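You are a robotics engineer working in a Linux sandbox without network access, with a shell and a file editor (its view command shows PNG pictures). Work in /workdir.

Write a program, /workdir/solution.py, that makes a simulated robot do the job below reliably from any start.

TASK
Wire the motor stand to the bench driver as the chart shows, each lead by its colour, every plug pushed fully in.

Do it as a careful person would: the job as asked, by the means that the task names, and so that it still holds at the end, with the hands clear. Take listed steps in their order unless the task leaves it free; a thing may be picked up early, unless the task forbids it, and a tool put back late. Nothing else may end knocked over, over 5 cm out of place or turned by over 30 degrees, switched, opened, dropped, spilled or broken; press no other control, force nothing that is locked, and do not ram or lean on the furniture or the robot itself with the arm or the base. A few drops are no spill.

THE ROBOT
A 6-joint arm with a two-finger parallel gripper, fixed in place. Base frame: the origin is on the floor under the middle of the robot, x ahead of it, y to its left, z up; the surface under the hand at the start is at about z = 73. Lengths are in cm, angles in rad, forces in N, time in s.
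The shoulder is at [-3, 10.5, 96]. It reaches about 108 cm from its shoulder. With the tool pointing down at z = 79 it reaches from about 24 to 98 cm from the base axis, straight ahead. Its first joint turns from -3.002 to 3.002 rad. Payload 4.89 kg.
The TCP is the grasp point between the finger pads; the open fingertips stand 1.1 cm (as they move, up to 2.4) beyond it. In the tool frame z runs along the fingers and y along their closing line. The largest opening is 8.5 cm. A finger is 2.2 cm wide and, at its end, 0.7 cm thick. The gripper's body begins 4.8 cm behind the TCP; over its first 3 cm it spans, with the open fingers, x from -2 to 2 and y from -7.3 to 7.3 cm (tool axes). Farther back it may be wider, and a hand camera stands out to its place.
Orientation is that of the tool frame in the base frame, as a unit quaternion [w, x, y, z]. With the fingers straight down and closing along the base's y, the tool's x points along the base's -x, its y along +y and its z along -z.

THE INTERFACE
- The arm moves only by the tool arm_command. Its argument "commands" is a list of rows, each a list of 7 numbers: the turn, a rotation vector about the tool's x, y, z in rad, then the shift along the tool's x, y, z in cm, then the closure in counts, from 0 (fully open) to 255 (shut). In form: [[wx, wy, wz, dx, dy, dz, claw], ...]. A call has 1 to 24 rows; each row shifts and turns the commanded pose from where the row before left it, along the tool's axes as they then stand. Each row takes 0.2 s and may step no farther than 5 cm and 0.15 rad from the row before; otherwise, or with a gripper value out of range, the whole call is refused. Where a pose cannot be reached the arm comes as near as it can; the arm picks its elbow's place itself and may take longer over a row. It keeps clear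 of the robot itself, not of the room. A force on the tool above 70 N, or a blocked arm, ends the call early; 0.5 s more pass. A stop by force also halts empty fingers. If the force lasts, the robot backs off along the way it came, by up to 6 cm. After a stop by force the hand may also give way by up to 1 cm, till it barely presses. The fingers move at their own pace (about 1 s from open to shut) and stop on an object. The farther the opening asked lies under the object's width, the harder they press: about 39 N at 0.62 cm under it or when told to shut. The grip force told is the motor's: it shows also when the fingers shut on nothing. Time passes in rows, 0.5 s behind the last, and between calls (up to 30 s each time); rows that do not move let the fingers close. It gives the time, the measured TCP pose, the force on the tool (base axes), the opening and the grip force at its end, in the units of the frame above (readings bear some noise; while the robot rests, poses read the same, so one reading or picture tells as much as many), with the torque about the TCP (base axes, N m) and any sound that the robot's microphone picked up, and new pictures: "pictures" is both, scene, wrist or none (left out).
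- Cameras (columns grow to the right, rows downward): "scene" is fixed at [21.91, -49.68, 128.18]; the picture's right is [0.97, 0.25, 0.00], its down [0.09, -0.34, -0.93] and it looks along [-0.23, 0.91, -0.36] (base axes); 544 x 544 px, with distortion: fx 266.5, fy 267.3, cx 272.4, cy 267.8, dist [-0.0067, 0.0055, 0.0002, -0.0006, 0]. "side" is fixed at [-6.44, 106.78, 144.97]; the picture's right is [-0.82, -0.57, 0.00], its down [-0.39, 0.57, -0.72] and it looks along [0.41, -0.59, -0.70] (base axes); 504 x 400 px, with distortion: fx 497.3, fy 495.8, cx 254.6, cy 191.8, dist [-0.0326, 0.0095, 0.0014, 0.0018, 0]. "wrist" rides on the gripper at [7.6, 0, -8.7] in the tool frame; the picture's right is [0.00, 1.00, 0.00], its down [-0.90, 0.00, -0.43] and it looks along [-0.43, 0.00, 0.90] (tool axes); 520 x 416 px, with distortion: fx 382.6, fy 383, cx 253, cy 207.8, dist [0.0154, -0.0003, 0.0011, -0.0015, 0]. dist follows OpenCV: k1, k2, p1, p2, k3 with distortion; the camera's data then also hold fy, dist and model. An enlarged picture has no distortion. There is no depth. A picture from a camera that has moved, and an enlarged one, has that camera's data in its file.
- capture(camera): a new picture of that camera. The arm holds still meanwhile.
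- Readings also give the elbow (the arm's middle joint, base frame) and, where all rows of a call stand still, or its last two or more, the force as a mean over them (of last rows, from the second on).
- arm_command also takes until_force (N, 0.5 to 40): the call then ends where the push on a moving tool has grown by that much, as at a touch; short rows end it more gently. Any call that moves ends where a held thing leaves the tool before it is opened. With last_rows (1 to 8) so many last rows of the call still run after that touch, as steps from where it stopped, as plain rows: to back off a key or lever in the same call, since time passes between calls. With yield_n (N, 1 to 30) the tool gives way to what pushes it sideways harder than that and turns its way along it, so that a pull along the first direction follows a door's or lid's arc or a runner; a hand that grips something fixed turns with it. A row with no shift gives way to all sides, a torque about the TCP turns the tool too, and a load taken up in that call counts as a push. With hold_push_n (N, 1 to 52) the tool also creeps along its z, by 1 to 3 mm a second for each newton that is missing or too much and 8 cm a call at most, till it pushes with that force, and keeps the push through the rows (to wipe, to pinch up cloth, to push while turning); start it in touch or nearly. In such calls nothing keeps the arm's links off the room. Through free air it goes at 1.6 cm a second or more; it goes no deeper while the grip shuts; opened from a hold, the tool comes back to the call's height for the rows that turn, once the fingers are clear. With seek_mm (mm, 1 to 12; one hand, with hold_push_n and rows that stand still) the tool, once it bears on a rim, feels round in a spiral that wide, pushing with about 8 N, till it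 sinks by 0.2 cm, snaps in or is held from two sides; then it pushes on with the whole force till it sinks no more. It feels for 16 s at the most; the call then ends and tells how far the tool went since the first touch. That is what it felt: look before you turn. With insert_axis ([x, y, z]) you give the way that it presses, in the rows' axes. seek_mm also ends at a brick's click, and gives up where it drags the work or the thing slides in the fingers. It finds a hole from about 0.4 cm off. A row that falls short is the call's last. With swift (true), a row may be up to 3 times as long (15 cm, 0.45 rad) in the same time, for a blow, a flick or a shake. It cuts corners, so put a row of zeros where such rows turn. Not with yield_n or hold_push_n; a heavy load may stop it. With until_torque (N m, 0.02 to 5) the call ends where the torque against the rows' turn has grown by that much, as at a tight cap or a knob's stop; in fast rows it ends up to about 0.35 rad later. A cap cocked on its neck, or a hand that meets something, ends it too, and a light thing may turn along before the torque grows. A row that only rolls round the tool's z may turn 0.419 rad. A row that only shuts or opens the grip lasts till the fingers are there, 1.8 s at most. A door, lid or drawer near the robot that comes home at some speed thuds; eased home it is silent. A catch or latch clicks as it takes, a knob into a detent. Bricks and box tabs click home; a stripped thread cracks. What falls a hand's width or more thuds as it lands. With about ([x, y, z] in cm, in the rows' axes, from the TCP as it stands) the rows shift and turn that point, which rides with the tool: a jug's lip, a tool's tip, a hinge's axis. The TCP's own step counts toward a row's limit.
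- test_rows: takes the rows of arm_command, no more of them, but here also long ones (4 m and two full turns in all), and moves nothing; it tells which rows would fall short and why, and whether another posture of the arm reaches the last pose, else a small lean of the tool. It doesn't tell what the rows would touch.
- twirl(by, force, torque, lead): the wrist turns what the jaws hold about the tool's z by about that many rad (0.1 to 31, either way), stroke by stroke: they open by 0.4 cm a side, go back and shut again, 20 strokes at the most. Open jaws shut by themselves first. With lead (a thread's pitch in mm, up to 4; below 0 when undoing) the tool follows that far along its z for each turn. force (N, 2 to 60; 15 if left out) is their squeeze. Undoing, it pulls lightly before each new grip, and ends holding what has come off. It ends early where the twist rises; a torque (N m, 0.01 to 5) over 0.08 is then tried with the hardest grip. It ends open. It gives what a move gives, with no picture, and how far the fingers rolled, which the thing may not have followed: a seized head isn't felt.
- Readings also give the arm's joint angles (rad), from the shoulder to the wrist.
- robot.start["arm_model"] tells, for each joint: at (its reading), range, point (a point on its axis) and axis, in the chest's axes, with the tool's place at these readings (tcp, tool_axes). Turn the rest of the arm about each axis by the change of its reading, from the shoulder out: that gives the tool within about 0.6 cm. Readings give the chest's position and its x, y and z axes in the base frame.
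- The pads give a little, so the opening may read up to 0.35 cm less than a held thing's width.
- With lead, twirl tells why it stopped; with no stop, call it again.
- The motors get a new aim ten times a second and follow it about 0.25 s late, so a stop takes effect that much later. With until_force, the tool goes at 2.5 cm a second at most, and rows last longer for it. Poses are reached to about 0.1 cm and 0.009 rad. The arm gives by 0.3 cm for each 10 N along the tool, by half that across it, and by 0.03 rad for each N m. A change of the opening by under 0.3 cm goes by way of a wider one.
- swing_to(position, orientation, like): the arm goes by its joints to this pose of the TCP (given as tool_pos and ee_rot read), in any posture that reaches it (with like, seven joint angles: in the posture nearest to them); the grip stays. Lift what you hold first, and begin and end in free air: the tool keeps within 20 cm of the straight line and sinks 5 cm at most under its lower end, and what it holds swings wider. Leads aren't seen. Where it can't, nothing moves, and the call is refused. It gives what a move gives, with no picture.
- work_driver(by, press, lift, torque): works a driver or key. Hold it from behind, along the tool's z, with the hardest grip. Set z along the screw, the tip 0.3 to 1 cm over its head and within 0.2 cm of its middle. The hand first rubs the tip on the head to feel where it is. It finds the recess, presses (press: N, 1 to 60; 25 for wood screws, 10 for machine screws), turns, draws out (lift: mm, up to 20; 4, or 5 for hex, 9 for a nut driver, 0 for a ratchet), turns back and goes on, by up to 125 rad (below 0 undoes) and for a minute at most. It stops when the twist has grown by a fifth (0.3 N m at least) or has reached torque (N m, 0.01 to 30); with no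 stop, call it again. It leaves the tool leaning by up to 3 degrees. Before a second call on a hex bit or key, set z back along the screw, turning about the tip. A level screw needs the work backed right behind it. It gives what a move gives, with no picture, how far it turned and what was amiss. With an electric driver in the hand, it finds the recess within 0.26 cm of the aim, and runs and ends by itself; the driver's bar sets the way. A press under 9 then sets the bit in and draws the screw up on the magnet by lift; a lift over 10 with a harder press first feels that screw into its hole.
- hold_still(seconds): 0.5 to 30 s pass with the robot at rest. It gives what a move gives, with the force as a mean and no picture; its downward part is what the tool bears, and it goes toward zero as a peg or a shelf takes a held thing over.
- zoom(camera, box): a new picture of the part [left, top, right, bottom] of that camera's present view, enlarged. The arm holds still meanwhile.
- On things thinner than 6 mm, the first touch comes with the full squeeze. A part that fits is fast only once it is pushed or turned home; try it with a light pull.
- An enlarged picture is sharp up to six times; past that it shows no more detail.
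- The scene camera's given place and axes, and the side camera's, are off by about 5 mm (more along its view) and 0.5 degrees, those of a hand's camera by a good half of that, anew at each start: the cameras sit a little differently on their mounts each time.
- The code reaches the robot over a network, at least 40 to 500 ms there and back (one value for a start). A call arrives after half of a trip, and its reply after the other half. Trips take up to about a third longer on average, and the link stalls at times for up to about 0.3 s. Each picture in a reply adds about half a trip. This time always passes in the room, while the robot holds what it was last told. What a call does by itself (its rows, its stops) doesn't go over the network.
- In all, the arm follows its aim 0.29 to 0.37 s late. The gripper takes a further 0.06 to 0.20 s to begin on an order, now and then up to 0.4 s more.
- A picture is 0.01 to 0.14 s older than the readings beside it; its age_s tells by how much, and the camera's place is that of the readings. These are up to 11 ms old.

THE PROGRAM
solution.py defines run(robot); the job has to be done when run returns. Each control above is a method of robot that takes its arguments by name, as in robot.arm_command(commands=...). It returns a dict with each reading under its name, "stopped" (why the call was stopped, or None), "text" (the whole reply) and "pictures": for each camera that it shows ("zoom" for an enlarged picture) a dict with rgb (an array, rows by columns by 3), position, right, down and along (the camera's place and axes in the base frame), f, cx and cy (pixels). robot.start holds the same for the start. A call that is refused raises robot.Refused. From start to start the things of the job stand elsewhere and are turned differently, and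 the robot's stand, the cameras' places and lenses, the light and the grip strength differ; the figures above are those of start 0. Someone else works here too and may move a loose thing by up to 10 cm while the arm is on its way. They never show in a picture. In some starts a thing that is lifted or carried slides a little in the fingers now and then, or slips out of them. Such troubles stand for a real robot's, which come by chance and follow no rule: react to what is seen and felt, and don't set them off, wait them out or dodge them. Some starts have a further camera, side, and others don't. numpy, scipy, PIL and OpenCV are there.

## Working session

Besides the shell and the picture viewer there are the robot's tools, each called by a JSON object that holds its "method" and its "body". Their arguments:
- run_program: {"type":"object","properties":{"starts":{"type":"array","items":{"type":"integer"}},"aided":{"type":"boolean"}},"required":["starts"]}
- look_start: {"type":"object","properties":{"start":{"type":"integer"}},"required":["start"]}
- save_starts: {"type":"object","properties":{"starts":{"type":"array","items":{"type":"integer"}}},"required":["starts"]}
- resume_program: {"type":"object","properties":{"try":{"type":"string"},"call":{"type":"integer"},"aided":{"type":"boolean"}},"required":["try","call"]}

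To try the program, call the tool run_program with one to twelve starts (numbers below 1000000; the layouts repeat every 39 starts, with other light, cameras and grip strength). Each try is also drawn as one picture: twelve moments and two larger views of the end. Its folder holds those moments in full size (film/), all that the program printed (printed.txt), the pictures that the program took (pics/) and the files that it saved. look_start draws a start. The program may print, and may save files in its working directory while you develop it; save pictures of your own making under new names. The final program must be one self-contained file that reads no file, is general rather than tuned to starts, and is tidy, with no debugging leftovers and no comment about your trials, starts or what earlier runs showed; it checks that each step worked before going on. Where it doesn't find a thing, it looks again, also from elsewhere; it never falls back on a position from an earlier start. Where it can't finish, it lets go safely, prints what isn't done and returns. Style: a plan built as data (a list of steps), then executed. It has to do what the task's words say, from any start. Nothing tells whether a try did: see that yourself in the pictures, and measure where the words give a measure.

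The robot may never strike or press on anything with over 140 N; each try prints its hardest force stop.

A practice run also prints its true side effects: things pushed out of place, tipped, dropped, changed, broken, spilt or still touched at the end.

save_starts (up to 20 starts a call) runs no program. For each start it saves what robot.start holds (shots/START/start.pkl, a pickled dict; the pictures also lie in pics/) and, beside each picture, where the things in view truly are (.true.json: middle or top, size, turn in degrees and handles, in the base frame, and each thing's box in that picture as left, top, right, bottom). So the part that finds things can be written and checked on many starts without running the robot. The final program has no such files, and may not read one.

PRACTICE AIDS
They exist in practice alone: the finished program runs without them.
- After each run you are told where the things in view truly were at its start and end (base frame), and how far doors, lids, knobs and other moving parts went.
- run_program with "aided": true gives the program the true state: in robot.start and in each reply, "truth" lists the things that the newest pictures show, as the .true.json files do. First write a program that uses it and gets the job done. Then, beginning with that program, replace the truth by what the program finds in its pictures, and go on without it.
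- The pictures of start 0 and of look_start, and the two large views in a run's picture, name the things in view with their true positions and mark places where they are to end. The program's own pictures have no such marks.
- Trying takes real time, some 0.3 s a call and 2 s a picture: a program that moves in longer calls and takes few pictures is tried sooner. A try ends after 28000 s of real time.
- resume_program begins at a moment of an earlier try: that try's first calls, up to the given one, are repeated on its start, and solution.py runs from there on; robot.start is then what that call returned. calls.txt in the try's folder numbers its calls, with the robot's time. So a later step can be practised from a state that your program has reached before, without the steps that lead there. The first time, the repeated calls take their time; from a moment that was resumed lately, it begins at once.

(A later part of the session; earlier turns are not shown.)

```bash
cd /workdir/dev; cat mk.sh; wc -l p1.py p2.py p3.py p4.py dbg.py; cat p1.py
```

```text
#!/bin/bash
cd /workdir/dev
if [ "$1" = final ]; then cat p1.py p2.py p3.py p4.py > ../solution.py; else cat p1.py p2.py p3.py p4.py dbg.py $1 > ../solution.py; fi
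cd /workdir/tmp && python3 -c "
import sys; sys.dont_write_bytecode=True; sys.path.insert(0,'..'); import solution" && wc -l ../solution.py
  393 p1.py
  293 p2.py
  139 p3.py
  591 p4.py
  129 dbg.py
 1545 total
"""Wire the motor stand to the bench driver as the chart shows, each lead by its colour.

The hand camera finds the sockets, calibrates itself on them and reads the chart. The wiring
becomes a list of steps, one for each lead, which is then worked off. Lengths are in cm, angles
in rad and forces in N.
"""
from contextlib import suppress
from dataclasses import astuple, dataclass, replace
from functools import cache
from itertools import product
from typing import Callable

import cv2
import numpy as np
from numpy.lib.stride_tricks import sliding_window_view
from scipy import ndimage
from scipy.optimize import least_squares
from scipy.spatial.distance import cdist
from scipy.spatial.transform import Rotation

UP = np.array([0.0, 0.0, 1.0])
COLOURS = ("grey", "green", "yellow", "blue")
# Large arrays are worked off in parts of so many numbers, to spare memory.
BATCH = 60000

# The boxes. Sockets are named from left to right, as one faces them.
SOCKET_NAMES = {"driver": ("AUX", "U", "V", "W", "ANGLE"), "stand": ("ANGLE", "A", "B", "C")}
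GREY_SOCKETS = ("AUX", "ANGLE")
SOCKET_PITCH = 3.5
SOCKET_HEIGHT = 4.0
BOX_MARGIN = 2.0
BOX_DEPTH = 8.0
BOX_HEIGHT = 8.0
ROUGH_BENCH_Z = 73.0

# The leads. Places on a plug count back from the front of its body.
PLUG_RADIUS = 0.6
BODY_LENGTH = 3.0
PLUG_TAIL = 3.85
OVER_CABLE = 0.48
# How far the loops of the wired leads reach over the bench: back from the sockets, and to either side.
LOOP_REACH = (20.0, 12.0)
PIN_LENGTH = {"grey": 1.4, "green": 1.6, "yellow": 1.6, "blue": 1.6}

# The hand.
CAMERA_PLACE = np.array([7.6, 0.0, -8.7])
CAMERA_TILT = np.radians(25.5)
CLIPPED = 248
FINGERTIP = 2.37
WIDE_OPEN = 8.7
ASTRIDE = 2.1
NARROW = 1.7
SHUT = 0.0
# From the fingertips up, with the fingers nearly shut: the tool's z, and the half sizes in x and y.
HAND_OUTLINE = ((2.37, 1.1, 1.8), (1.6, 1.1, 2.4), (-1.5, 1.4, 2.6), (-2.5, 1.45, 4.4), (-4.0, 1.95, 5.2),
                (-7.3, 1.95, 6.7), (-10.3, 3.8, 4.0), (-22.0, 4.2, 4.2))
HAND_FITTINGS = (((6.3, -1.6, -12.0), (10.0, 1.6, -8.3)), ((-5.4, -1.8, -12.0), (-3.0, 1.8, -8.4)))

# The arm.
WRIST_LENGTH = 24.2
WRIST_ASIDE = 13.4
WRIST_AHEAD = 10.0
ARM_REACH = 80.5
BODY_RADIUS = 33.0
WRIST_TURN = 2.9


class Trouble(Exception):
    """A step did not work out."""


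# ---------------------------------------------------------------- geometry

def heading(yaw):
    return np.array([np.cos(yaw), np.sin(yaw), 0.0])


def bearing(vector):
    return np.arctan2(vector[..., 1], vector[..., 0])


def wrap(angle):
    return (angle + np.pi) % (2 * np.pi) - np.pi


def frame(yaw, pitch=0.0):
    """Axes ahead, left and up, turned by yaw and with the nose raised by pitch."""
    yaw, pitch = np.broadcast_arrays(yaw, pitch)
    cy, sy, cp, sp = np.cos(yaw), np.sin(yaw), np.cos(pitch), np.sin(pitch)
    rows = [[cy * cp, -sy, -cy * sp], [sy * cp, cy, -sy * sp], [sp, 0 * sp, cp]]
    return np.moveaxis(np.array(rows), (0, 1), (-2, -1))


def grid(*axes):
    return np.stack(np.meshgrid(*axes, indexing="ij"), axis=-1)


def spread(half, step):
    count = int(round(half / step))
    return np.arange(-count, count + 1) * step


def corners(low, high):
    return grid(*np.transpose([low, high])).reshape(-1, 3)


def disc(radius):
    size = 2 * int(round(radius)) + 1
    return cv2.getStructuringElement(cv2.MORPH_ELLIPSE, (size, size))


@dataclass(frozen=True)
class Pose:
    """The tool with its camera behind, facing yaw; lean tips the fingers forward, roll to the left."""
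    position: np.ndarray
    yaw: float
    lean: float = 0.0
    roll: float = 0.0

    @property
    def axes(self):
        cos, sin = np.cos(self.roll), np.sin(self.roll)
        return frame(self.yaw, self.lean) @ [[-1, 0, 0], [0, cos, sin], [0, sin, -cos]]

    def shifted(self, by):
        return replace(self, position=self.position + by)

    def towards(self, other, share):
        return Pose(*(a + share * (b - a) for a, b in zip(astuple(self), astuple(other))))

    @staticmethod
    def placing(tool_point, at, *angles):
        """The pose that brings a point of the tool frame to a place."""
        return Pose(at - Pose(at, *angles).axes @ tool_point, *angles)

    @staticmethod
    def viewing(target, distance, yaw, slant, lead=0.0):
        """The camera sees the target slant from the vertical, with its axis lead farther ahead."""
        eye = target + distance * (np.cos(slant) * UP - np.sin(slant) * heading(yaw))
        return Pose.placing(CAMERA_PLACE, eye, yaw, slant + lead - CAMERA_TILT)


@dataclass(frozen=True)
class Box:
    """A box: the middle of its row of sockets, and the heading that leads into them."""
    name: str
    middle: np.ndarray
    yaw: float

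    @property
    def half_width(self):
        return (len(SOCKET_NAMES[self.name]) - 1) * SOCKET_PITCH / 2 + BOX_MARGIN

    @property
    def sockets(self):
        names = SOCKET_NAMES[self.name]
        left = heading(self.yaw + np.pi / 2)
        return [Socket(self.name, name, self.middle + left * SOCKET_PITCH * ((len(names) - 1) / 2 - k), self.yaw)
                for k, name in enumerate(names)]


@dataclass(frozen=True, eq=False)
class Socket:
    box: str
    name: str
    place: np.ndarray
    yaw: float

    def __str__(self):
        return f"{self.box} {self.name}"


@dataclass(frozen=True, eq=False)
class Plug:
    """A plug: the middle of its body's front, and where its pin points."""
    colour: str
    front: np.ndarray
    yaw: float
    pitch: float = 0.0
    score: float = 0.0

    @property
    def axis(self):
        return frame(self.yaw, self.pitch)[:, 0]

    def behind(self, distance):
        return self.front - distance * self.axis


# ---------------------------------------------------------------- pictures

class View:
    """A picture of the hand camera, placed by the tool's reading and the camera's mount."""

    def __init__(self, picture, tool_position, mount, fingers):
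        self.rgb = np.asarray(picture["rgb"], np.float32)
        self.lens = np.array([[picture["f"], 0, picture["cx"]],
                              [0, picture.get("fy", picture["f"]), picture["cy"]], [0, 0, 1.0]])
        self.dist = np.asarray(picture.get("dist", np.zeros(5)), float)
        self.told_axes = np.array([picture["right"], picture["down"], picture["along"]], float).T
        self.tool_position = tool_position
        self.fingers = fingers
        self.set_mount(mount)

    def set_mount(self, mount):
        self.position = self.tool_position + self.told_axes @ mount[:3]
        self.axes = self.told_axes @ Rotation.from_rotvec(mount[3:]).as_matrix()

    def project(self, points):
        if np.size(points) > BATCH and len(points) > 1:
            return np.concatenate([self.project(half) for half in np.array_split(points, 2)])
        local = (points - self.position) @ self.axes
        depth = np.maximum(local[..., 2], 0.1)
        x, y = np.clip(local[..., 0] / depth, -2, 2), np.clip(local[..., 1] / depth, -2, 2)
        k1, k2, p1, p2, _ = self.dist
        r2 = x * x + y * y
        gain = 1 + k1 * r2 + k2 * r2 * r2
        u = x * gain + 2 * p1 * x * y + p2 * (r2 + 2 * x * x)
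        v = y * gain + 2 * p2 * x * y + p1 * (r2 + 2 * y * y)
        return np.stack([u, v], axis=-1) * np.diag(self.lens)[:2] + self.lens[:2, 2]

    def outline(self, points):
        """The convex outline of points, as a mask."""
        mask = np.zeros(self.rgb.shape[:2], np.uint8)
        cv2.fillConvexPoly(mask, cv2.convexHull(self.project(points).round().astype(np.int32)), 1)
        return mask > 0

    def unhidden(self):
        """The pixels that the fingers leave free."""
        return ~(self.outline(self.fingers[0]) | self.outline(self.fingers[1]))

    def sample(self, image, points):
        return lookup(image, self.project(points))


def lookup(image, pixels):
    """The image at pixels, given in an array of at least three dimensions; zero outside of it."""
    flat = pixels.reshape(-1, pixels.shape[-2], 2).astype(np.float32)
    image = np.asarray(image, np.float32)
    parts = [cv2.remap(image, flat[k:k + 30000], None, cv2.INTER_LINEAR) for k in range(0, len(flat), 30000)]
    return np.concatenate(parts).reshape(pixels.shape[:-1] + image.shape[2:])


# ---------------------------------------------------------------- sockets

def socket_template(grey, step):
    radius = np.linalg.norm(grid(spread(1.05, step), spread(1.05, step)), axis=-1)
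    collar = 0.6 if grey else 0.1
    shades = np.interp(radius, [0.18, 0.24, 0.27, 0.32, 0.77, 0.83], [0.1, 0.8, 0.8, collar, collar, 1.0])
    return shades.astype(np.float32)


def upright_patch(middle, yaw, half_width, half_height, step):
    offsets = grid(spread(half_height, step), spread(half_width, step))
    return middle + offsets[..., :1] * UP + offsets[..., 1:] * heading(yaw + np.pi / 2)


def find_boxes(view, yaw):
    """Sweeps an upright plane through the picture for rows of sockets; gives the boxes by name."""
    step, reach = 0.07, 42.0
    shade = view.rgb.mean(axis=2)
    origin = np.append(view.position[:2], ROUGH_BENCH_Z + SOCKET_HEIGHT)
    templates = [socket_template(grey, step) for grey in (False, True)]
    scores, places = [], []
    for ahead in np.arange(10.0, 55.0, 0.15):
        patch = upright_patch(origin + ahead * heading(yaw), yaw, reach, 1.05, step)
        strip = view.sample(shade, patch)
        scores.append([cv2.matchTemplate(strip, t, cv2.TM_CCOEFF_NORMED)[0] for t in templates])
        places.append(patch[len(patch) // 2, len(patch) // 2:][:len(scores[0][0])].copy())
    dark, grey = np.moveaxis(np.nan_to_num(scores), 1, 0)
    places = np.array(places)

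    best = np.maximum(dark, grey)
    peaks = (best > 0.72) & (best == ndimage.maximum_filter(best, (11, 21)))
    darks, greys = places[peaks & (dark > grey)], places[peaks & (grey > dark)]
    boxes = {}
    for middle in darks:
        for left in darks:
            across = left - middle
            row_yaw = np.arctan2(across[1], across[0]) - np.pi / 2
            if abs(np.linalg.norm(across) - SOCKET_PITCH) > 0.4 or abs(wrap(row_yaw - yaw)) > 0.7:
                continue

            def has(points, count):
                return len(points) > 0 and cdist([middle + count * across], points).min() < 0.4 * abs(count)

            if has(darks, -1) and has(greys, 2):
                name = "driver" if has(greys, -2) else "stand"
                boxes[name] = Box(name, middle if name == "driver" else middle + across / 2, wrap(row_yaw))
    return boxes


def spot_socket(view, socket, reach=1.2):
    """The pixel of an empty socket's middle, sought round where it is expected, or None."""
    step = 0.03
    patch = upright_patch(socket.place, socket.yaw, reach + 1.05, reach + 1.05, step)
    template = socket_template(socket.name in GREY_SOCKETS, step)
    score = cv2.matchTemplate(view.sample(view.rgb.mean(axis=2), patch), template, cv2.TM_CCOEFF_NORMED)
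    row, column = np.unravel_index(np.argmax(score), score.shape)
    if score[row, column] < 0.85 or min(row, column) == 0 or max(row, column) == len(score) - 1:
        return None
    if view.sample(view.unhidden(), patch)[row:row + len(template), column:column + len(template)].min() < 0.5:
        return None

    def summit(before, peak, after):
        return 0.5 * (before - after) / min(before - 2 * peak + after, -1e-9)

    up = (row + summit(*score[row - 1:row + 2, column]) - len(score) // 2) * step
    left = (column + summit(*score[row, column - 1:column + 2]) - len(score) // 2) * step
    return view.project(socket.place + up * UP + left * heading(socket.yaw + np.pi / 2))


def calibrate(views, boxes, mount):
    """Fits the camera's mount and both boxes to the sockets seen; gives them and the misfit in pixels."""
    sockets = [s for box in boxes for s in box.sockets]
    seen = [(view, k, spot_socket(view, socket)) for view in views for k, socket in enumerate(sockets)]
    seen = [sighting for sighting in seen if sighting[2] is not None]
    if any(sum(sockets[k].box == box.name for _, k, _ in seen) < 8 for box in boxes):
        raise Trouble("too few sockets are in view")

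    def unpack(x):
        return [Box(box.name, x[6 + 4 * k:9 + 4 * k], x[9 + 4 * k]) for k, box in enumerate(boxes)]

    def misfit(x):
        for view in views:
            view.set_mount(x[:6])
        places = [s.place for box in unpack(x) for s in box.sockets]
        errors = [view.project(places[k]) - pixel for view, k, pixel in seen]
        return np.concatenate(errors + [(x[:6] - mount) / [1, 1, 1, 0.02, 0.02, 0.02]])

    guess = np.concatenate([mount] + [np.append(box.middle, box.yaw) for box in boxes])
    fit = least_squares(misfit, guess, loss="soft_l1", f_scale=0.5, x_scale="jac")
    return fit.x[:6], unpack(fit.x), np.median(np.abs(misfit(fit.x)))


# ---------------------------------------------------------------- chart

def chart_dots(view, faintest):
    """The chart's row of socket dots, from left to right as one faces it, or None."""
    darkest = cv2.GaussianBlur(view.rgb.min(axis=2), (0, 0), 0.7)
    paper = cv2.morphologyEx(darkest, cv2.MORPH_CLOSE, disc(15))
    ink = (darkest < faintest * paper).astype(np.uint8)
    depth = cv2.GaussianBlur(cv2.distanceTransform(ink, cv2.DIST_L2, 5), (0, 0), 1.0)
    _, _, stats, centres = cv2.connectedComponentsWithStats((depth > 3.8).astype(np.uint8))
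    dots = centres[stats[:, 2:4].max(axis=1) < 16]
    count = sum(len(names) for names in SOCKET_NAMES.values())
    split = len(SOCKET_NAMES["driver"]) - 1
    for first in dots:
        for last in dots:
            length = np.linalg.norm(last - first)
            if first[0] - last[0] < 120:
                continue
            along = (last - first) / length
            ahead, aside = (dots - first) @ along, (dots - first) @ [along[1], -along[0]]
            row = np.flatnonzero((np.abs(aside) < 3) & (ahead > -1) & (ahead < length + 1))
            if len(row) != count:
                continue
            row = row[np.argsort(ahead[row])]
            gaps = np.diff(ahead[row])
            even = np.delete(gaps, split)
            if 15 < even.max() < 1.3 * even.min() and 1.3 < gaps[split] / even.mean() < 3:
                return dots[row]
    return None


def read_chart(view):
    """For each colour its socket on the stand and on the driver, or None if the chart is not clear."""
    rows = (chart_dots(view, faintest) for faintest in (0.7, 0.8, 0.88, 0.6))
    dots = next((row for row in rows if row is not None), None)
    if dots is None:
        return None
    right = (dots[-1] - dots[0]) / np.linalg.norm(dots[-1] - dots[0])
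    below = np.array([-right[1], right[0]])
    pitch = np.median(np.linalg.norm(np.diff(dots, axis=0), axis=1))
    offsets = grid(np.linspace(0.56, 0.66, 4), spread(0.3, 0.02)) * pitch
    labels = [(box, name) for box in ("driver", "stand") for name in SOCKET_NAMES[box]]
    wiring = {}
    for dot, label in zip(dots, labels):
        profile = lookup(view.rgb, dot + offsets[..., :1] * below + offsets[..., 1:] * right).mean(axis=0)
        paper = profile[np.argmax(profile.min(axis=1))]
        red, green, blue = line = profile[np.argmin(profile.min(axis=1))] / np.maximum(paper, 1)
        if line.min() > 0.88:
            continue
        if line.max() < 1.3 * line.min():
            colour = "grey"
        elif blue > max(red, green):
            colour = "blue"
        else:
            colour = "green" if green > red else "yellow"
        wiring.setdefault(colour, []).append(label)
    complete = all([box for box, _ in wiring.get(colour, [])] == ["driver", "stand"] for colour in COLOURS)
    return wiring if complete else None
```

```bash
cd /workdir/dev; cat p2.py p3.py
```

```text
# ---------------------------------------------------------------- the bench

def ramp(value, low, high):
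    return np.clip((value - low) / (high - low), 0, 1)


def tints(rgb):
    """Red and blue, each against green, on a log scale: the same in light and in shade."""
    level = np.log(rgb + 6)
    return level[..., [0, 2]] - level[..., [1]]


def bench_tint(tint, sound, on_bench):
    """The tint of the bare bench round each pixel; sound tells where a tint is not spoilt by clipping."""
    broad = cv2.erode(sound.astype(np.uint8), disc(5)) > 0
    ground = np.array([np.median(tint[..., k][broad[..., k] if broad[..., k].sum() > 300 else on_bench]) for k in range(2)])
    for tolerance in (0.06, 0.04):
        bare = sound * (np.linalg.norm((tint - ground) * sound, axis=2, keepdims=True) < tolerance).astype(np.float32)
        ground = (cv2.blur(tint * bare, (61, 61)) + 0.01 * ground) / (cv2.blur(bare, (61, 61)) + 0.01)
    return ground


def lead_colours(rgb, on_bench):
    """For each pixel, how surely it shows each of COLOURS, anything but the bench, and a dark line."""
    rgb = cv2.GaussianBlur(rgb, (0, 0), 0.6)
    tint, clipped = tints(rgb), rgb > CLIPPED
    sound = on_bench[..., None] & ~(clipped[..., [0, 2]] | clipped[..., [1]])
    red, blue = np.moveaxis(tint - bench_tint(tint, sound, on_bench), 2, 0)
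    # A clipped channel may be brighter than it reads, so it is no sign of a lead.
    red = np.where(clipped[..., 1], np.minimum(red, 0), red)
    blue = np.where(clipped[..., 2], np.maximum(blue, -np.maximum(red, 0)), blue)
    is_green = ramp(np.minimum(-red, -blue), 0.12, 0.35)
    is_yellow = ramp(0.1 * clipped[..., 1] - blue, 0.3, 0.55) * ramp(red, -0.14, -0.02)
    is_blue = ramp(blue - red, 0.16, 0.34) * ramp(blue, 0.02, 0.08) * ramp(-red, -0.05, 0.02)
    is_grey = ramp(np.minimum(red, -1.5 * blue), 0.03, 0.07) * ramp(np.hypot(red, blue), 0.38, 0.3)
    is_grey *= ramp(2.2 * red + blue, -0.04, 0.02)
    is_grey *= 1 - cv2.dilate(ramp(-blue, 0.33, 0.45).astype(np.float32), disc(2))
    leads = np.dstack([is_grey, is_green, is_yellow, is_blue]).astype(np.float32)
    # A highlight takes the colour that lies on both sides of it.
    leads = np.where(clipped.any(axis=2, keepdims=True), cv2.morphologyEx(leads, cv2.MORPH_CLOSE, disc(4)), leads)
    anything = np.maximum(leads.max(axis=2), ramp(np.hypot(red, blue), 0.15, 0.35))
    shade = rgb.max(axis=2)
    return np.dstack([leads, anything, ramp(shade / (cv2.morphologyEx(shade, cv2.MORPH_CLOSE, disc(6)) + 1), 0.85, 0.7)])


class Bench:
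    """What is known of the bench, on a grid of cells laid out from the front of the boxes."""
    CELL = 0.1
    CORNER = np.array([-36.0, -56.0])
    SHAPE = (480, 1020)

    def __init__(self, boxes):
        self.boxes = boxes
        self.sockets = {(s.box, s.name): s for box in boxes for s in box.sockets}
        self.yaw = float(np.mean([box.yaw for box in boxes]))
        self.origin = np.mean([s.place for s in self.sockets.values()], axis=0) - SOCKET_HEIGHT * UP
        self.seated = {}
        cells = grid(np.arange(self.SHAPE[0]), np.arange(self.SHAPE[1])) * self.CELL + self.CORNER
        self.places = self.at(cells[..., 0], cells[..., 1], PLUG_RADIUS)
        self.top = (np.abs(cells[..., 0] + 10) < 9) & (np.abs(cells[..., 1]) < 22)

    @property
    def z(self):
        return self.origin[2]

    def at(self, ahead, left, up=0.0):
        return self.origin + np.stack(np.broadcast_arrays(ahead, left, up), axis=-1) @ frame(self.yaw).T

    def local(self, points):
        return (points - self.origin) @ frame(self.yaw)

    def read(self, layer, points):
        """A layer of the grid at points, which come in an array of at least two dimensions."""
        cells = (self.local(points)[..., :2] - self.CORNER) / self.CELL
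        return lookup(layer, cells[None, ..., ::-1])[0]

    def beyond_loops(self, points):
        """Under 1 where the wired leads come to lie, and more the farther off."""
        return np.linalg.norm(self.local(points)[..., :2] / LOOP_REACH, axis=-1)

    def distance_to(self, mask):
        return cv2.distanceTransform((~mask).astype(np.uint8), cv2.DIST_L2, 5) * self.CELL

    def solids(self, but=None):
        """The boxes, what stands on them, the chart and the seated plugs: (origin, yaw, low, high)."""
        solids = [(self.origin, self.yaw, (BOX_DEPTH + 1, -23, 0), (30, 23, 27))]
        for box in self.boxes:
            foot, half = box.middle - SOCKET_HEIGHT * UP, box.half_width
            solids.append((foot, box.yaw, (0, -half, 0), (BOX_DEPTH, half, BOX_HEIGHT)))
            solids.append((foot, box.yaw, (1.2, 2 - half, 0), (BOX_DEPTH, half - 2, BOX_HEIGHT + 4)))
        for socket in self.seated.keys() - {but}:
            solids.append((socket.place, socket.yaw, (-PLUG_TAIL, -0.7, -0.7), (0, 0.7, 0.7)))
        return solids

    def clearance(self, points, but=None):
        """The distance from each point to the nearest solid, but for the plug in a given socket."""
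        gaps = np.inf
        for origin, yaw, low, high in self.solids(but):
            local = (points - origin) @ frame(yaw)
            gaps = np.minimum(gaps, np.linalg.norm(local - np.clip(local, low, high), axis=-1))
        return gaps

    def colours(self, view):
        """The lead colours in a picture, and the pixels where nothing stands before the bench."""
        free = view.unhidden()
        for origin, yaw, low, high in self.solids()[1:]:
            free &= ~view.outline(origin + corners(np.subtract(low, 0.12), np.add(high, 0.12)) @ frame(yaw).T)
        pixels = view.project(self.places[::2, ::2][self.top[::2, ::2]])
        inside = np.all((pixels > 0) & (pixels < free.shape[::-1]), axis=1)
        on_bench = np.zeros(free.shape, np.uint8)
        if inside.sum() > 2:
            cv2.fillConvexPoly(on_bench, cv2.convexHull(pixels[inside].astype(np.int32)), 1)
        on_bench = free & (on_bench > 0)
        if on_bench.sum() < 1000:
            return np.zeros(free.shape + (len(COLOURS) + 2,), np.float32), on_bench
        return lead_colours(view.rgb, on_bench), free

    def overlook(self, views):
        """Lays pictures onto the grid, each cell from the camera that sees it most steeply."""
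        layers = np.zeros(self.SHAPE + (len(COLOURS) + 2,), np.float32)
        steepness = np.zeros(self.SHAPE)
        for view in views:
            colours, free = self.colours(view)
            pixels = view.project(self.places)
            offset = np.linalg.norm(self.places[..., :2] - view.position[:2], axis=-1)
            steep = (lookup(free, pixels) > 0.99) / (offset + 1)
            better = steep > steepness
            layers[better] = lookup(colours, pixels)[better]
            steepness[better] = steep[better]
        return Overview(self, layers, steepness > 0)

    def learn_top(self, overview):
        """The bench's top is the convex outline of the bare surface before the boxes, up to its dark rim."""
        bare = overview.seen & (np.maximum(overview.anything, overview.lines) < 0.3)
        _, parts = cv2.connectedComponents(cv2.morphologyEx(bare.astype(np.uint8), cv2.MORPH_OPEN, disc(8)), connectivity=4)
        cells = np.argwhere(np.isin(parts, parts[self.top]) & (parts > 0))[:, ::-1].astype(np.int32)
        if len(cells) < self.top.sum() / 2:
            raise Trouble("the bench is not clear in the pictures")
        top = np.zeros(self.SHAPE, np.uint8)
        cv2.fillConvexPoly(top, cv2.convexHull(cells), 1)
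        self.top = (cv2.erode(top, disc(4)) > 0) & (self.local(self.places)[..., 0] < BOX_DEPTH - 1)


class Overview:
    """The leads on the bench, as seen at one time."""

    def __init__(self, bench, layers, seen):
        self.bench, self.seen = bench, seen
        self.anything, self.lines = layers[..., -2], layers[..., -1]
        self.things = (self.anything > 0.5) & bench.top
        self.layers = layers
        self.plugs = cache(self.find_plugs)
        self.lumps = cache(self.find_lumps)

    def layer(self, colour):
        return self.layers[..., COLOURS.index(colour)] * self.bench.top

    def find_plugs(self, colour):
        """The loose plugs of a colour, the surest first."""
        own = self.layer(colour)
        others = np.max([self.layer(other) for other in COLOURS if other != colour], axis=0)
        stack = np.dstack([own, others, own if colour == "grey" else self.layer("yellow")])
        thick = cv2.filter2D(own, -1, disc(5) / disc(5).sum())
        seeds = np.argwhere((thick > 0.62) & (thick == cv2.dilate(thick, disc(12))))
        tried, found = [], []
        for seed in sorted(map(tuple, seeds), key=lambda cell: -thick[cell]):
            place = self.bench.places[seed]
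            if len(tried) < 10 and all(np.linalg.norm(place - other) > 1.2 for other in tried):
                tried.append(place)
                found.append(self.match_plug(colour, stack, place))
        plugs = []
        for plug in sorted(found, key=lambda p: -p.score):
            if plug.score > 0.6 and all(np.linalg.norm(plug.behind(1.5) - p.behind(1.5)) > 1.2 for p in plugs):
                plugs.append(plug)
        return plugs

    def others(self, colour):
        return self.things & (self.layer(colour) < 0.25)

    def find_lumps(self, colour):
        """What is thicker than a cable, and no part of this lead."""
        return cv2.morphologyEx(self.others(colour).astype(np.uint8), cv2.MORPH_OPEN, disc(4)) > 0

    def finger_height(self, plug, behind, opening):
        """How high fingertips astride a plug must stay to miss the cables, or None if they find no room."""
        offsets = grid(spread(1.2, Bench.CELL) - behind, spread(opening / 2 + 1.1, Bench.CELL), [0.0])[:, :, 0]
        back, aside = -offsets[..., 0], np.abs(offsets[..., 1])
        things, others, lumps = (self.bench.read(layer, plug.front + offsets @ frame(plug.yaw).T)
                                 for layer in (self.things, self.others(plug.colour), self.lumps(plug.colour)))
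        if lumps.mean() > 0.015 or others[(aside < 0.35) & (back > 0.2) & (back < BODY_LENGTH)].mean() > 0.08:
            return None
        cables = np.where(aside > 0.95, things, others)[(aside > 0.75) & (aside < opening / 2 + 0.85)]
        return OVER_CABLE if cables.mean() > 0.012 else 0.0

    def match_plug(self, colour, stack, near):
        """The best fit of a plug's pattern with its body near a place."""
        step = Bench.CELL
        ahead, aside = np.moveaxis(grid(spread(4.8, step) - 1.5, spread(1.3, step)), 2, 0)
        pattern = np.zeros(ahead.shape + (3,), np.float32)
        for start, end, inner, outer, weights in (
                (-2.85, -0.05, 0.0, 0.55, (0.7, 0.3, 0)),       # body
                (-3.0, 0.0, 0.75, 1.15, (-0.6, 0, 0)),          # beside the body
                (0.15, 0.75, 0.35, 0.75, (-0.3, 0, 0)),         # beside the pin
                (-4.0, -3.2, 0.45, 0.85, (-0.2, 0, 0)),         # beside the sleeve
                (-6.0, -3.0, 0.0, 0.25, (0.2, 0.1, 0)),         # cable
                (0.25, 1.25, 0.0, 0.15, (0, 0, 0.1)),           # pin
                (2.0, 3.2, 0.0, 0.45, (-0.3, 0, 0))):           # beyond the pin
            zone = (ahead > start) & (ahead < end) & (np.abs(aside) >= inner) & (np.abs(aside) < outer)
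            pattern[zone] += np.array(weights) / zone.sum()
        offsets = grid(spread(4.8 + 1.5, step), spread(1.3 + 0.5, step), [0.0])[:, :, 0]

        def best_at(yaw):
            places = near + offsets @ frame(yaw).T
            windows = sliding_window_view(self.bench.read(stack, places), pattern.shape)[:, :, 0]
            score = np.einsum("abijk,ijk->ab", windows, pattern)
            weight = np.exp((score - score.max()) / 0.01)
            rows, columns = ahead.shape[0] // 2, ahead.shape[1] // 2
            middle = np.average(places[rows:-rows, columns:-columns], axis=(0, 1), weights=weight)
            return Plug(colour, middle + 1.5 * heading(yaw), wrap(yaw), 0.0, float(score.max()))

        rough = max((best_at(yaw) for yaw in np.arange(0, 2 * np.pi, 0.12)), key=lambda p: p.score)
        return max((best_at(rough.yaw + turn) for turn in spread(0.1, 0.02)), key=lambda p: p.score)


# ---------------------------------------------------------------- a plug from close by

def plug_contour(view, plug, hidden):
    """Points on a plug's outline in its own axes, the outline's normals in the picture, and weights."""
    pin = PIN_LENGTH[plug.colour]
    angles = (np.arange(8) + 0.5) * np.pi / 4
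    profiles = ([(0, 0.65), (-2.7, 0.65), (-BODY_LENGTH, 0.46)],
                [(-BODY_LENGTH, 0.36), (-PLUG_TAIL, 0.27)],
                [(0, 0.21), (pin - 0.2, 0.21), (pin, 0.08)],
                [(-PLUG_TAIL, 0.25), (-PLUG_TAIL - 1, 0.35)])
    parts = [np.array([(s, r * np.cos(a), r * np.sin(a)) for s, r in profile for a in angles]) for profile in profiles]

    def pixels(points):
        return view.project(plug.front + points @ frame(plug.yaw, plug.pitch).T).astype(np.float32)

    hulls = [cv2.convexHull(pixels(part), returnPoints=False)[:, 0] for part in parts]
    outlines = [pixels(part[hull]) for part, hull in zip(parts, hulls)]
    points, normals, weights = [], [], []
    for k in range(3):
        rim = parts[k][hulls[k]]
        for a, b in zip(rim, np.roll(rim, -1, axis=0)):
            edge = pixels(b) - pixels(a)
            lengthwise = abs(a[0] - b[0]) > 0.5
            count = int(np.ceil(np.linalg.norm(b - a) / (0.2 if lengthwise else 0.08)))
            for point in a + np.outer((np.arange(count) + 0.5) / count, b - a):
                pixel = tuple(map(float, pixels(point)))
                inside = any(cv2.pointPolygonTest(outlines[j], pixel, False) >= 0 for j in range(4) if j != k)
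                if not inside and not hidden[0] < point[0] < hidden[1]:
                    points.append(point)
                    normals.append(np.array([edge[1], -edge[0]]) / max(np.linalg.norm(edge), 1e-6))
                    weights.append(2.0 if k == 2 and not lengthwise else 1.0)
    return np.array(points), np.array(normals), np.array(weights) / np.sum(weights)


def outline_match(view, contour, fronts, axes, blur):
    """For many poses of a plug, how much of its outline lies on edges of the picture."""
    points, normals, weights = contour
    width = max(blur * view.lens[0, 0] / np.linalg.norm(fronts[0] - view.position), 0.8)
    level = np.log(view.rgb.mean(axis=2, keepdims=True) + 10)
    features = cv2.GaussianBlur(np.dstack([level, 1.5 * tints(view.rgb)]), (0, 0), 0.7 * width)
    last = np.array(features.shape[1::-1]) - 1
    scores = []
    for part in np.array_split(np.arange(len(fronts)), len(fronts) * points.size // BATCH + 1):
        pixels = view.project(fronts[part, None] + points @ axes[part].transpose(0, 2, 1))
        outside, inside = (lookup(features, np.clip(pixels + side * normals, 0, last)) for side in (width, -width))
        contrast = np.linalg.norm(outside - inside, axis=2)
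        scores.append((contrast / (contrast + 0.2)) @ weights)
    return np.concatenate(scores)


def fit_plug(views, guess, doubt, hidden=(0, 0)):
    """Moves a plug till its outline lies on the pictures' edges.

    The doubt is given as ahead, left, up, yaw and pitch; hidden is a stretch of the plug that is left out.
    """
    random = np.random.default_rng(0)
    plug, best = guess, np.zeros((1, 5))
    for scale, blur, count in ((1.0, 0.1, 8000), (0.25, 0.05, 3000), (0.1, 0.025, 2000), (0.03, 0.015, 1500)):
        trials = np.vstack([best, best[random.integers(len(best), size=count)] + scale * random.normal(size=(count, 5))])
        moves = trials * doubt
        fronts = guess.front + moves[:, :3] @ frame(guess.yaw).T
        yaws, pitches = guess.yaw + moves[:, 3], guess.pitch + moves[:, 4]
        scores = np.mean([outline_match(view, plug_contour(view, plug, hidden), fronts, frame(yaws, pitches), blur)
                          for view in views], axis=0)
        order = np.argsort(0.004 * np.sum(trials ** 2, axis=1) - scores)[:40]
        best, top = trials[order], order[0]
        plug = Plug(guess.colour, fronts[top], yaws[top], pitches[top], float(scores[top]))
    return plug


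# ---------------------------------------------------------------- the hand

def hand_points(opening):
    """Points on the surface of the hand, in the tool frame."""
    levels, half_x, half_y = np.transpose(HAND_OUTLINE[::-1])
    along = np.linspace(-1, 1, 9)
    ring = np.array([(side, t) for side in (-1, 1) for t in along] + [(t, side) for side in (-1, 1) for t in along[2:-2:2]])
    points = [grid(*np.linspace(low, high, 3).T).reshape(-1, 3) for low, high in HAND_FITTINGS]
    for z in np.linspace(levels[0], levels[-1], 36):
        width = np.interp(z, levels, half_y)
        if z > -8:
            width = min(width + max(opening - ASTRIDE, -0.9 * (z > -2)) / 2, 7.4)
        points.append(np.column_stack([ring * [np.interp(z, levels, half_x), width], np.full(len(ring), z)]))
    return np.vstack(points)


class Hand:
    """The gripper with its camera, moved by poses in the base frame."""

    def __init__(self, robot):
        self.robot = robot
        self.opening = WIDE_OPEN
        self.note(robot.start)
        self.waist = np.add(robot.start["chest position"], robot.start["arm_model"]["point"][0])
        self.picture = robot.start["pictures"]["wrist"]
        told = np.transpose([self.picture[axis] for axis in ("right", "down", "along")])
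        self.camera_axes = self.axes.T @ told
        self.mount = np.append((self.picture["position"] - self.position) @ told, np.zeros(3))

    def note(self, reply):
        self.position = np.array(reply["tool_pos"])
        self.axes = Rotation.from_quat(np.roll(reply["ee_rot"], -1)).as_matrix()
        self.width = reply["width"]
        self.force = np.array(reply.get("mean force", reply["wrist_force"]))
        self.joints = reply["joint angles"]
        return reply

    @property
    def pose(self):
        ahead = -self.axes[:, 0]
        winding = self.joints[0] - self.joints[-1]
        yaw = winding + wrap(np.arctan2(ahead[1], ahead[0]) - winding)
        return Pose(self.position, yaw, np.arcsin(ahead[2]), np.arctan2(self.axes[2, 1], -self.axes[2, 2]))

    # ---- what the arm can do

    def wrist(self, pose):
        return pose.position - WRIST_LENGTH * pose.axes[:, 2]

    def stretch(self, pose):
        x, y, z = self.wrist(pose) - self.waist
        return np.hypot(np.sqrt(max(x * x + y * y - WRIST_ASIDE ** 2, 0)) - WRIST_AHEAD, z)

    def unwound(self, pose):
        """The same pose, with the yaw at which the wrist comes to it."""
        x, y, _ = self.wrist(pose) - self.waist
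        swing = np.arctan2(y, x) - np.arcsin(min(WRIST_ASIDE / np.hypot(x, y), 1))
        return replace(pose, yaw=swing + wrap(pose.yaw - swing)), abs(wrap(pose.yaw - swing))

    def reaches(self, pose, reach=ARM_REACH):
        return (self.stretch(pose) < reach and np.linalg.norm(self.wrist(pose)[:2]) > BODY_RADIUS
                and self.unwound(pose)[1] < WRIST_TURN)

    def drawn_in(self, pose):
        """The pose, drawn level toward the robot as far as the arm's reach needs."""
        inward = (self.waist - self.wrist(pose)) * [1, 1, 0]
        poses = (pose.shifted(share * inward) for share in np.arange(0, 0.5, 0.003))
        return next((near for near in poses if self.stretch(near) < ARM_REACH), pose)

    # ---- moving

    def call(self, control, **arguments):
        try:
            return getattr(self.robot, control)(**arguments)
        except self.robot.Refused as refusal:
            raise Trouble(f"the robot refuses: {refusal}") from refusal

    def command(self, rows, **options):
        claw = float(np.clip((WIDE_OPEN - self.opening) / 0.0346, 0, 255)) if self.opening > SHUT else 255.0
        commands = [[float(value) for value in row] + [claw] for row in rows]
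        return self.note(self.call("arm_command", commands=commands, **options))

    def travel(self, *goals, step=4.0, **options):
        """Moves along straight lines through poses; tells whether it came through without a stop."""
        start, position, axes = self.pose, self.position, self.axes
        rows = []
        for goal in goals:
            turn = np.abs(np.subtract(astuple(goal)[1:], astuple(start)[1:])).sum()
            count = int(max(np.linalg.norm(goal.position - start.position) / step, turn / 0.14)) + 1
            for k in range(1, count + 1):
                pose = start.towards(goal, k / count)
                rows.append(np.append(Rotation.from_matrix(axes.T @ pose.axes).as_rotvec(), (pose.position - position) @ axes))
                position, axes = pose.position, pose.axes
            start = goal
        rows += [np.zeros(6)] * 2
        return not any(self.command(rows[k:k + 24], **options)["stopped"] for k in range(0, len(rows), 24))

    def settle(self, goal, tolerance):
        """Takes out the last error of a move."""
        for _ in range(2):
            if np.linalg.norm(goal.position - self.position) > tolerance:
                self.travel(goal, step=0.5)
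        if np.linalg.norm(goal.position - self.position) > 0.4:
            raise Trouble("the hand does not come to its place")

    def grip(self, opening):
        self.opening = opening
        self.command([np.zeros(6)])

    # ---- looking

    def view(self, picture):
        tip = np.interp(self.width, [2.5, 6.0, 8.5], [FINGERTIP, 2.0, 1.15]) + 0.1
        side = np.array([(-0.1, tip), (0.9, tip), (1.5, tip - 0.8), (3.3, -4.0), (-0.1, -4.0)]) + [self.width / 2, 0]
        finger = np.array([(x, y, z) for x in (-1.25, 1.25) for y, z in side])
        fingers = [self.position + finger * [1, sign, 1] @ self.axes.T for sign in (-1, 1)]
        return View(picture, self.position, self.mount, fingers)

    def shoot(self, control, name, **arguments):
        """A new picture; while it comes out overexposed, a few more are taken, and the darkest is kept."""
        pictures = []
        while len(pictures) < 6 and all(np.mean(picture["rgb"][..., 1] > CLIPPED) > 0.3 for picture in pictures):
            pictures.append(self.call(control, camera="wrist", **arguments)["pictures"][name])
        return self.view(min(pictures, key=lambda picture: picture["rgb"].mean()))

    def look(self, at=None):
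        """A new picture, enlarged to hold the given points."""
        if at is None:
            return self.shoot("capture", "wrist")
        right, down, along = (self.axes @ self.camera_axes).T
        whole = self.view({**self.picture, "right": right, "down": down, "along": along})
        size = np.array(whole.rgb.shape[1::-1])
        pixels = np.clip(whole.project(at), 0, size)
        half = size / 2 * np.clip(np.max(np.ptp(pixels, axis=0) / size), 0.2, 1)
        middle = np.clip((pixels.min(axis=0) + pixels.max(axis=0)) / 2, half, size - half)
        box = np.clip(np.round([middle - half, middle + half]), 0, size).ravel().astype(int).tolist()
        return self.shoot("zoom", "zoom", box=box)
```

```bash
cd /workdir/dev; sed -n 1,300p p4.py
```

```text
# ---------------------------------------------------------------- the job

# Where the camera looks for the boxes from: x, y and yaw.
LOOKOUTS = ((18, 56, 0.0), (18, 40, 0.0), (22, 70, 0.0), (10, 52, 0.0), (24, 50, 0.5), (24, 60, -0.5), (34, 20, 0.0))
LOOKOUT_HEIGHT = 33.0
# The views of the sockets that calibrate the camera: distance, yaw, slant and lead.
CALIBRATION_VIEWS = ((27, 0.0, 1.2, 0.05), (27, 0.6, 0.9, 0.1), (27, -0.5, 0.9, 0.1), (25, 0.0, 0.6, -0.15))
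# The views of a plug in its socket, the best first: turn and slant.
SOCKET_VIEWS = ((0.0, 0.1), (0.4, 0.25), (-0.4, 0.25))
# The parts of the bench that one picture takes in: the camera's place to the left, and from where to where.
SURVEY_STATIONS = ((6.0, -8.0, 33.0), (-22.0, -46.0, -5.0))
SURVEY_HEIGHT = 50.0
# The ways to hold the tool at a grasp, the best first: askew to the plug, lean and roll.
TILTS = ((0, 0, 0), (0, 0.12, 0), (0, 0.24, 0), (0, 0, 0.14), (0, 0, -0.14), (0, 0.2, 0.14), (0, 0.2, -0.14),
         (0, 0.38, 0), (0.25, 0, 0), (-0.25, 0, 0), (0, -0.2, 0), (0, -0.38, 0))
# Where a plug is gripped to be plugged in, and where else if it is only to be moved.
GRIP_BEHIND = 1.95
OTHER_GRIPS = (1.2, 0.5, 2.6)
# The hand's way as it lays down a hanging lead: its distance from where the far plug is to lie, and its height.
LAYING_WAY = ((2, 43), (2, 40), (7, 36), (15, 30), (24, 21), (32, 11))
LAID_SPAN = 38.3
LAYING_SLACK = 2.0
# How far from its seated end a lead's loose plug can lie, and how near it is drawn while that end goes in.
TETHER = 30.0
DRAG_RADIUS = 26.0
PIN_IN_HAND = (-3.6, 0.0, 2.0)
HOVER = 10.0
CARRY = 5.0
ARCH = 9.0
TOUCH = 3.0
SNAG = 7.0
PUSH = 25.0
SEATED_GAPS = (0.08, 0.11, 0.14)
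ROUNDS = 3


def around(plug, margin):
    """The corners of the space round a plug."""
    space = corners((-PLUG_TAIL - margin, -0.6 - margin, 0), (PIN_LENGTH[plug.colour] + margin, 0.6 + margin, 0))
    return plug.front + space @ frame(plug.yaw, plug.pitch).T


def dragged(plug, socket):
    """A loose plug as it comes to lie when the other end of its lead is carried to a socket."""
    away = (plug.front - socket.place + 2 * PLUG_TAIL * heading(socket.yaw)) * [1, 1, 0]
    excess = 1 - DRAG_RADIUS / np.linalg.norm(away)
    return replace(plug, front=plug.front - excess * away, yaw=bearing(away)) if excess > 0 else plug


@dataclass(frozen=True)
class Grasp:
    """How the hand takes a plug: its fingertips reach depth below the plug's axis.

    A grasp is true if the plug can be plugged in just as it is then held.
    """
    pose: Pose
    opening: float
    depth: float
    true: bool = True


class Job:
    """The robot at the bench, and what it has found out and done so far."""

    def __init__(self, robot):
        self.hand = Hand(robot)
        self.bench = None
        self.wiring = {}
        self.overview = None
        self.failures = []
        self.gaps = {}
        self.put_back_at = None

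    # ---- getting about

    def room(self, pose, opening=None, but=None):
        """The gap between the hand at a pose and the nearest solid, but for the plug in a given socket."""
        points = hand_points(self.hand.opening if opening is None else opening)
        if opening is None and self.put_back_at is not None:
            points = np.vstack([points, PIN_IN_HAND])
        return self.bench.clearance(pose.position + points @ pose.axes.T, but).min()

    def route(self, goal):
        """The lowest way to a pose that keeps the hand off the solids."""
        start, goal = self.hand.pose, self.hand.unwound(goal)[0]
        needed = min(1.5, 0.8 * self.room(start), 0.8 * self.room(goal))
        heights = start.position[2], goal.position[2]
        for level in np.arange(min(heights), max(heights) + 32, 3.0):
            first, second = (pose.shifted(max(level - pose.position[2], 0) * UP) for pose in (start, goal))
            if all(self.room(first.towards(second, share)) >= needed for share in np.linspace(0, 1, 25)):
                return first, self.hand.drawn_in(second), goal
        raise Trouble("there is no free way for the hand")

    def go(self, goal):
        if not self.hand.travel(*self.route(goal)) and np.linalg.norm(goal.position - self.hand.position) > 3:
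            raise Trouble("the hand was stopped on its way")

    def look_from(self, pose, at=None):
        self.go(self.hand.drawn_in(pose))
        return self.hand.look(at)

    # ---- finding out what is to be done

    def find_sockets(self, attempt):
        hand, found = self.hand, {}
        hand.travel(hand.pose.shifted(max(ROUGH_BENCH_Z + 39 - hand.position[2], 0) * UP))
        for x, y, yaw in LOOKOUTS[attempt:] + LOOKOUTS[:attempt]:
            pose = Pose.placing(CAMERA_PLACE, np.array([x, y, ROUGH_BENCH_Z + LOOKOUT_HEIGHT]), yaw, 0.38)
            hand.travel(pose.shifted(max(hand.position[2] - pose.position[2], 0) * UP), pose)
            views = [hand.look()]
            found.update(find_boxes(views[0], yaw))
            if len(found) == len(SOCKET_NAMES):
                break
        else:
            raise Trouble("the boxes were not found")
        self.bench = bench = Bench(list(found.values()))
        for distance, yaw, slant, lead in CALIBRATION_VIEWS:
            views.append(self.look_from(Pose.viewing(bench.at(0, 0, SOCKET_HEIGHT), distance, bench.yaw + yaw, slant, lead)))
        mount, boxes, _ = calibrate(views, bench.boxes, hand.mount)
        mount, boxes, misfit = calibrate(views, boxes, mount)
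        if misfit > 0.5:
            raise Trouble("the views of the sockets do not agree")
        hand.mount, self.bench = mount, Bench(boxes)
        return True

    def read_wiring(self, attempt):
        bench = self.bench
        aside, back, up = ((0, 0, 0), (-3, 4, 2), (-6, -3, -2), (2, 0, 5), (-3, 8, -4))[attempt % 5]
        eye = bench.at(-21 - back, aside - 2, LOOKOUT_HEIGHT + up)
        chart = read_chart(self.look_from(Pose.placing(CAMERA_PLACE, eye, bench.yaw, 0.87)))
        if chart is None:
            raise Trouble("the chart cannot be read")
        self.wiring = {bench.sockets[label]: colour for colour in COLOURS for label in chart[colour]}
        return True

    def survey(self, shift=0.0):
        """Pictures of the whole bench from above."""
        bench, hand, views = self.bench, self.hand, []
        here = bench.local(hand.position)[1]
        hand.travel(hand.drawn_in(hand.pose.shifted(max(bench.z + 17 - hand.position[2], 0) * UP)))
        hand.opening = WIDE_OPEN
        for left, start, end in sorted(SURVEY_STATIONS, key=lambda station: abs(station[0] - here)):
            pose = Pose.viewing(bench.at(-12, left + shift), SURVEY_HEIGHT, bench.yaw, 0.06, 0.15)
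            region = corners((-28, start + min(shift, 0), 0), (6, end + max(shift, 0), 0))
            views.append(self.look_from(pose, bench.at(*region.T)))
        hand.opening = ASTRIDE
        return views

    def map_bench(self, attempt):
        views = self.survey()
        self.bench.learn_top(self.bench.overlook(views))
        self.overview = self.bench.overlook(views)
        return True

    def loose_plugs(self, colour, attempt):
        """The plugs of a lead that lie on the bench; where some are missing, it looks again from elsewhere."""
        wanted = len(self.open_sockets(colour))
        if self.overview is None:
            self.overview = self.bench.overlook(self.survey())
        if len(self.overview.plugs(colour)) < wanted:
            self.overview = self.bench.overlook(self.survey((-9, 5, -16)[attempt % 3]))
        return self.overview.plugs(colour)[:wanted]

    def open_sockets(self, colour):
        sockets = [s for s, wanted in self.wiring.items() if wanted == colour and s not in self.bench.seated]
        return sorted(sockets, key=lambda socket: self.bench.local(socket.place)[1])

    def filled_sockets(self, colour):
        return [socket for socket, there in self.bench.seated.items() if there == colour]

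    # ---- taking hold

    def grasp_at(self, point, yaw, opening=ASTRIDE, lift=0.0):
        """The best grasp with the fingertips astride a point and lift above the bench, or None."""
        for askew, lean, roll in TILTS:
            depth = point[2] - self.bench.z - np.hypot(lift, 1.1 * np.sin(abs(lean)) + 1.75 * np.sin(abs(roll)))
            if depth < 0.04 or (askew and opening < ASTRIDE):
                continue
            reach = FINGERTIP - depth / (np.cos(lean) * np.cos(roll))
            pose = self.hand.unwound(Pose.placing([0, 0, reach], point, yaw + askew, lean, roll))[0]
            if self.hand.reaches(pose) and self.room(pose, opening) > 0.35:
                return Grasp(pose, opening, depth)
        return None

    def plug_grasp(self, plug, overview=None):
        """The best grasp of a plug, or None; what lies round the plug is heeded if an overview is given."""
        for behind, opening in product((GRIP_BEHIND, *OTHER_GRIPS), (ASTRIDE, NARROW)):
            point = plug.behind(behind)
            point[2] = max(point[2], self.bench.z + PLUG_RADIUS)
            lift = overview.finger_height(plug, behind, opening) if overview else 0.0
            if lift is None:
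                continue
            grasp = self.grasp_at(point, plug.yaw, opening, max(lift, point[2] - self.bench.z - 0.95))
            if grasp is not None:
                return replace(grasp, true=behind == GRIP_BEHIND and -0.45 < plug.pitch - grasp.pose.lean < 0.13)
        return None

    def free_plugs(self, colour, attempt):
        """The loose plugs of a lead that the hand can take, and has not failed at twice."""
        return [plug for plug in self.loose_plugs(colour, attempt)
                if self.failures_near(plug.front) < 2 and self.plug_grasp(plug, self.overview)]

    def failures_near(self, place):
        return sum(np.linalg.norm((place - failed)[:2]) < 2.5 for failed in self.failures)

    def hover(self, pose, aside=0.0):
        pose = pose.shifted(HOVER * UP + aside * heading(pose.yaw + np.pi / 2))
        while self.room(pose) < 1:
            pose = pose.shifted(UP)
        return pose

    def examine(self, plug):
        """Looks at a plug from two sides close by; gives its exact pose, and its grasp."""
        self.failures.append(plug.front)
        above = replace(self.plug_grasp(plug, self.overview).pose, roll=0.0)
        side = min((self.hover(above, aside) for aside in (-5, 5)),
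                   key=lambda pose: pose.position[2] + 0.05 * abs(self.hand.stretch(pose) - 55))
        views = [self.look_from(pose, around(plug, 3.0)) for pose in (side, self.hover(above))]
        overview = self.bench.overlook(views[1:])
        near = [p for p in overview.plugs(plug.colour) if np.linalg.norm(p.behind(1.5) - plug.behind(1.5)) < 2.5]
        if not near:
            raise Trouble(f"the {plug.colour} plug is not where it was")
        plug = fit_plug(views, replace(near[0], front=near[0].behind(0.2) + 0.1 * UP), (0.3, 0.15, 0.3, 0.06, 0.1))
        grasp = self.plug_grasp(plug, overview)
        if grasp is None or plug.score < 0.3:
            raise Trouble(f"the {plug.colour} plug is not free")
        return plug, grasp

    def seize(self, grasp):
        """Brings the fingertips down to a plug and grips it; checks that it is a plug that they hold."""
        hand, above = self.hand, grasp.pose.shifted(1.6 * UP)
        hand.opening = grasp.opening
        hand.travel(above.shifted(2 * UP), above, step=2.0)
        hand.settle(above, 0.2)
        for _ in range(3):
            hand.travel(grasp.pose.shifted(-0.05 * UP), step=0.16, until_force=TOUCH)
            if hand.position[2] - grasp.pose.position[2] < min(grasp.depth + 0.03, 0.2):
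                break
        else:
            raise Trouble("the fingers land on something")
        hand.grip(SHUT)
        if not 1.05 < hand.width < 1.36:
            raise Trouble(f"the fingers shut to {hand.width:.2f} cm")

    def seize_seated(self, socket, gap):
        pose = self.seat_pose([-GRIP_BEHIND, 0, 1.8], 0.0, socket).shifted(-gap * heading(socket.yaw))
        self.go(self.hand.drawn_in(pose.shifted(CARRY * UP)))
        self.seize(Grasp(pose, ASTRIDE, FINGERTIP - 1.8))

    def carry(self, *goals):
        """Moves the held plug through poses, and stops if its lead catches."""
        through = self.hand.travel(*goals, step=2.0, until_force=SNAG)
        if self.hand.width < 0.7:
            raise Trouble("the plug slipped out")
        if not through:
            raise Trouble("the lead caught")

    def lift(self, by):
        self.carry(self.hand.drawn_in(self.hand.pose.shifted(by * UP)))

    def let_go(self):
        """Opens the fingers, and lifts them clear."""
        hand = self.hand
        if hand.opening == SHUT:
            hand.grip(ASTRIDE)
        self.put_back_at = None
        hand.travel(hand.drawn_in(hand.pose.shifted(max(self.bench.z + 11 - hand.position[2], 0) * UP)), step=1.5)
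        hand.opening = ASTRIDE

    def put_down(self, pose):
        self.carry(*self.route(pose.shifted(2.5 * UP)))
        self.hand.travel(self.hand.unwound(pose)[0].shifted(-0.1 * UP), step=0.25, until_force=TOUCH)
        self.let_go()

    # ---- bringing plugs into the open

    def comfort(self, colour):
        """For each cell of the bench, how well it suits a plug that is to be taken up from there."""
        bench, hand = self.bench, self.hand
        from_edge = bench.distance_to(~bench.top)
        from_waist, from_base = (np.linalg.norm((bench.places - axis)[..., :2], axis=2) for axis in (hand.waist, 0))
        comfort = (2.0 * np.minimum(bench.distance_to(self.overview.others(colour)), 3.5)
                   + 2.0 * np.minimum(from_edge, 6)
                   + 2.0 * np.minimum(bench.clearance(bench.places), 8)
                   + np.interp(bench.beyond_loops(bench.places), (0.5, 0.9, 1.15, 1.5), (0, 2, 9, 11))
                   - np.maximum(from_waist - ARM_REACH - WRIST_AHEAD, 0) - np.maximum(BODY_RADIUS + 2 - from_base, 0))
        return (comfort * (from_edge > 2.5)).astype(np.float32)

    def resting(self, held, place, yaw):
        """The pose that puts a plug down at a place as it is held, or None if it could not be taken up again."""
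        pose = replace(held, position=np.append(place[:2], held.position[2]), yaw=yaw)
        if self.hand.reaches(pose) and self.room(pose, ASTRIDE) > 0.5 and self.grasp_at(place, yaw) is not None:
            return pose
        return None

    def set_aside(self, plug, grasp):
        """Moves a plug to a clear place near by."""
        bench = self.bench
```

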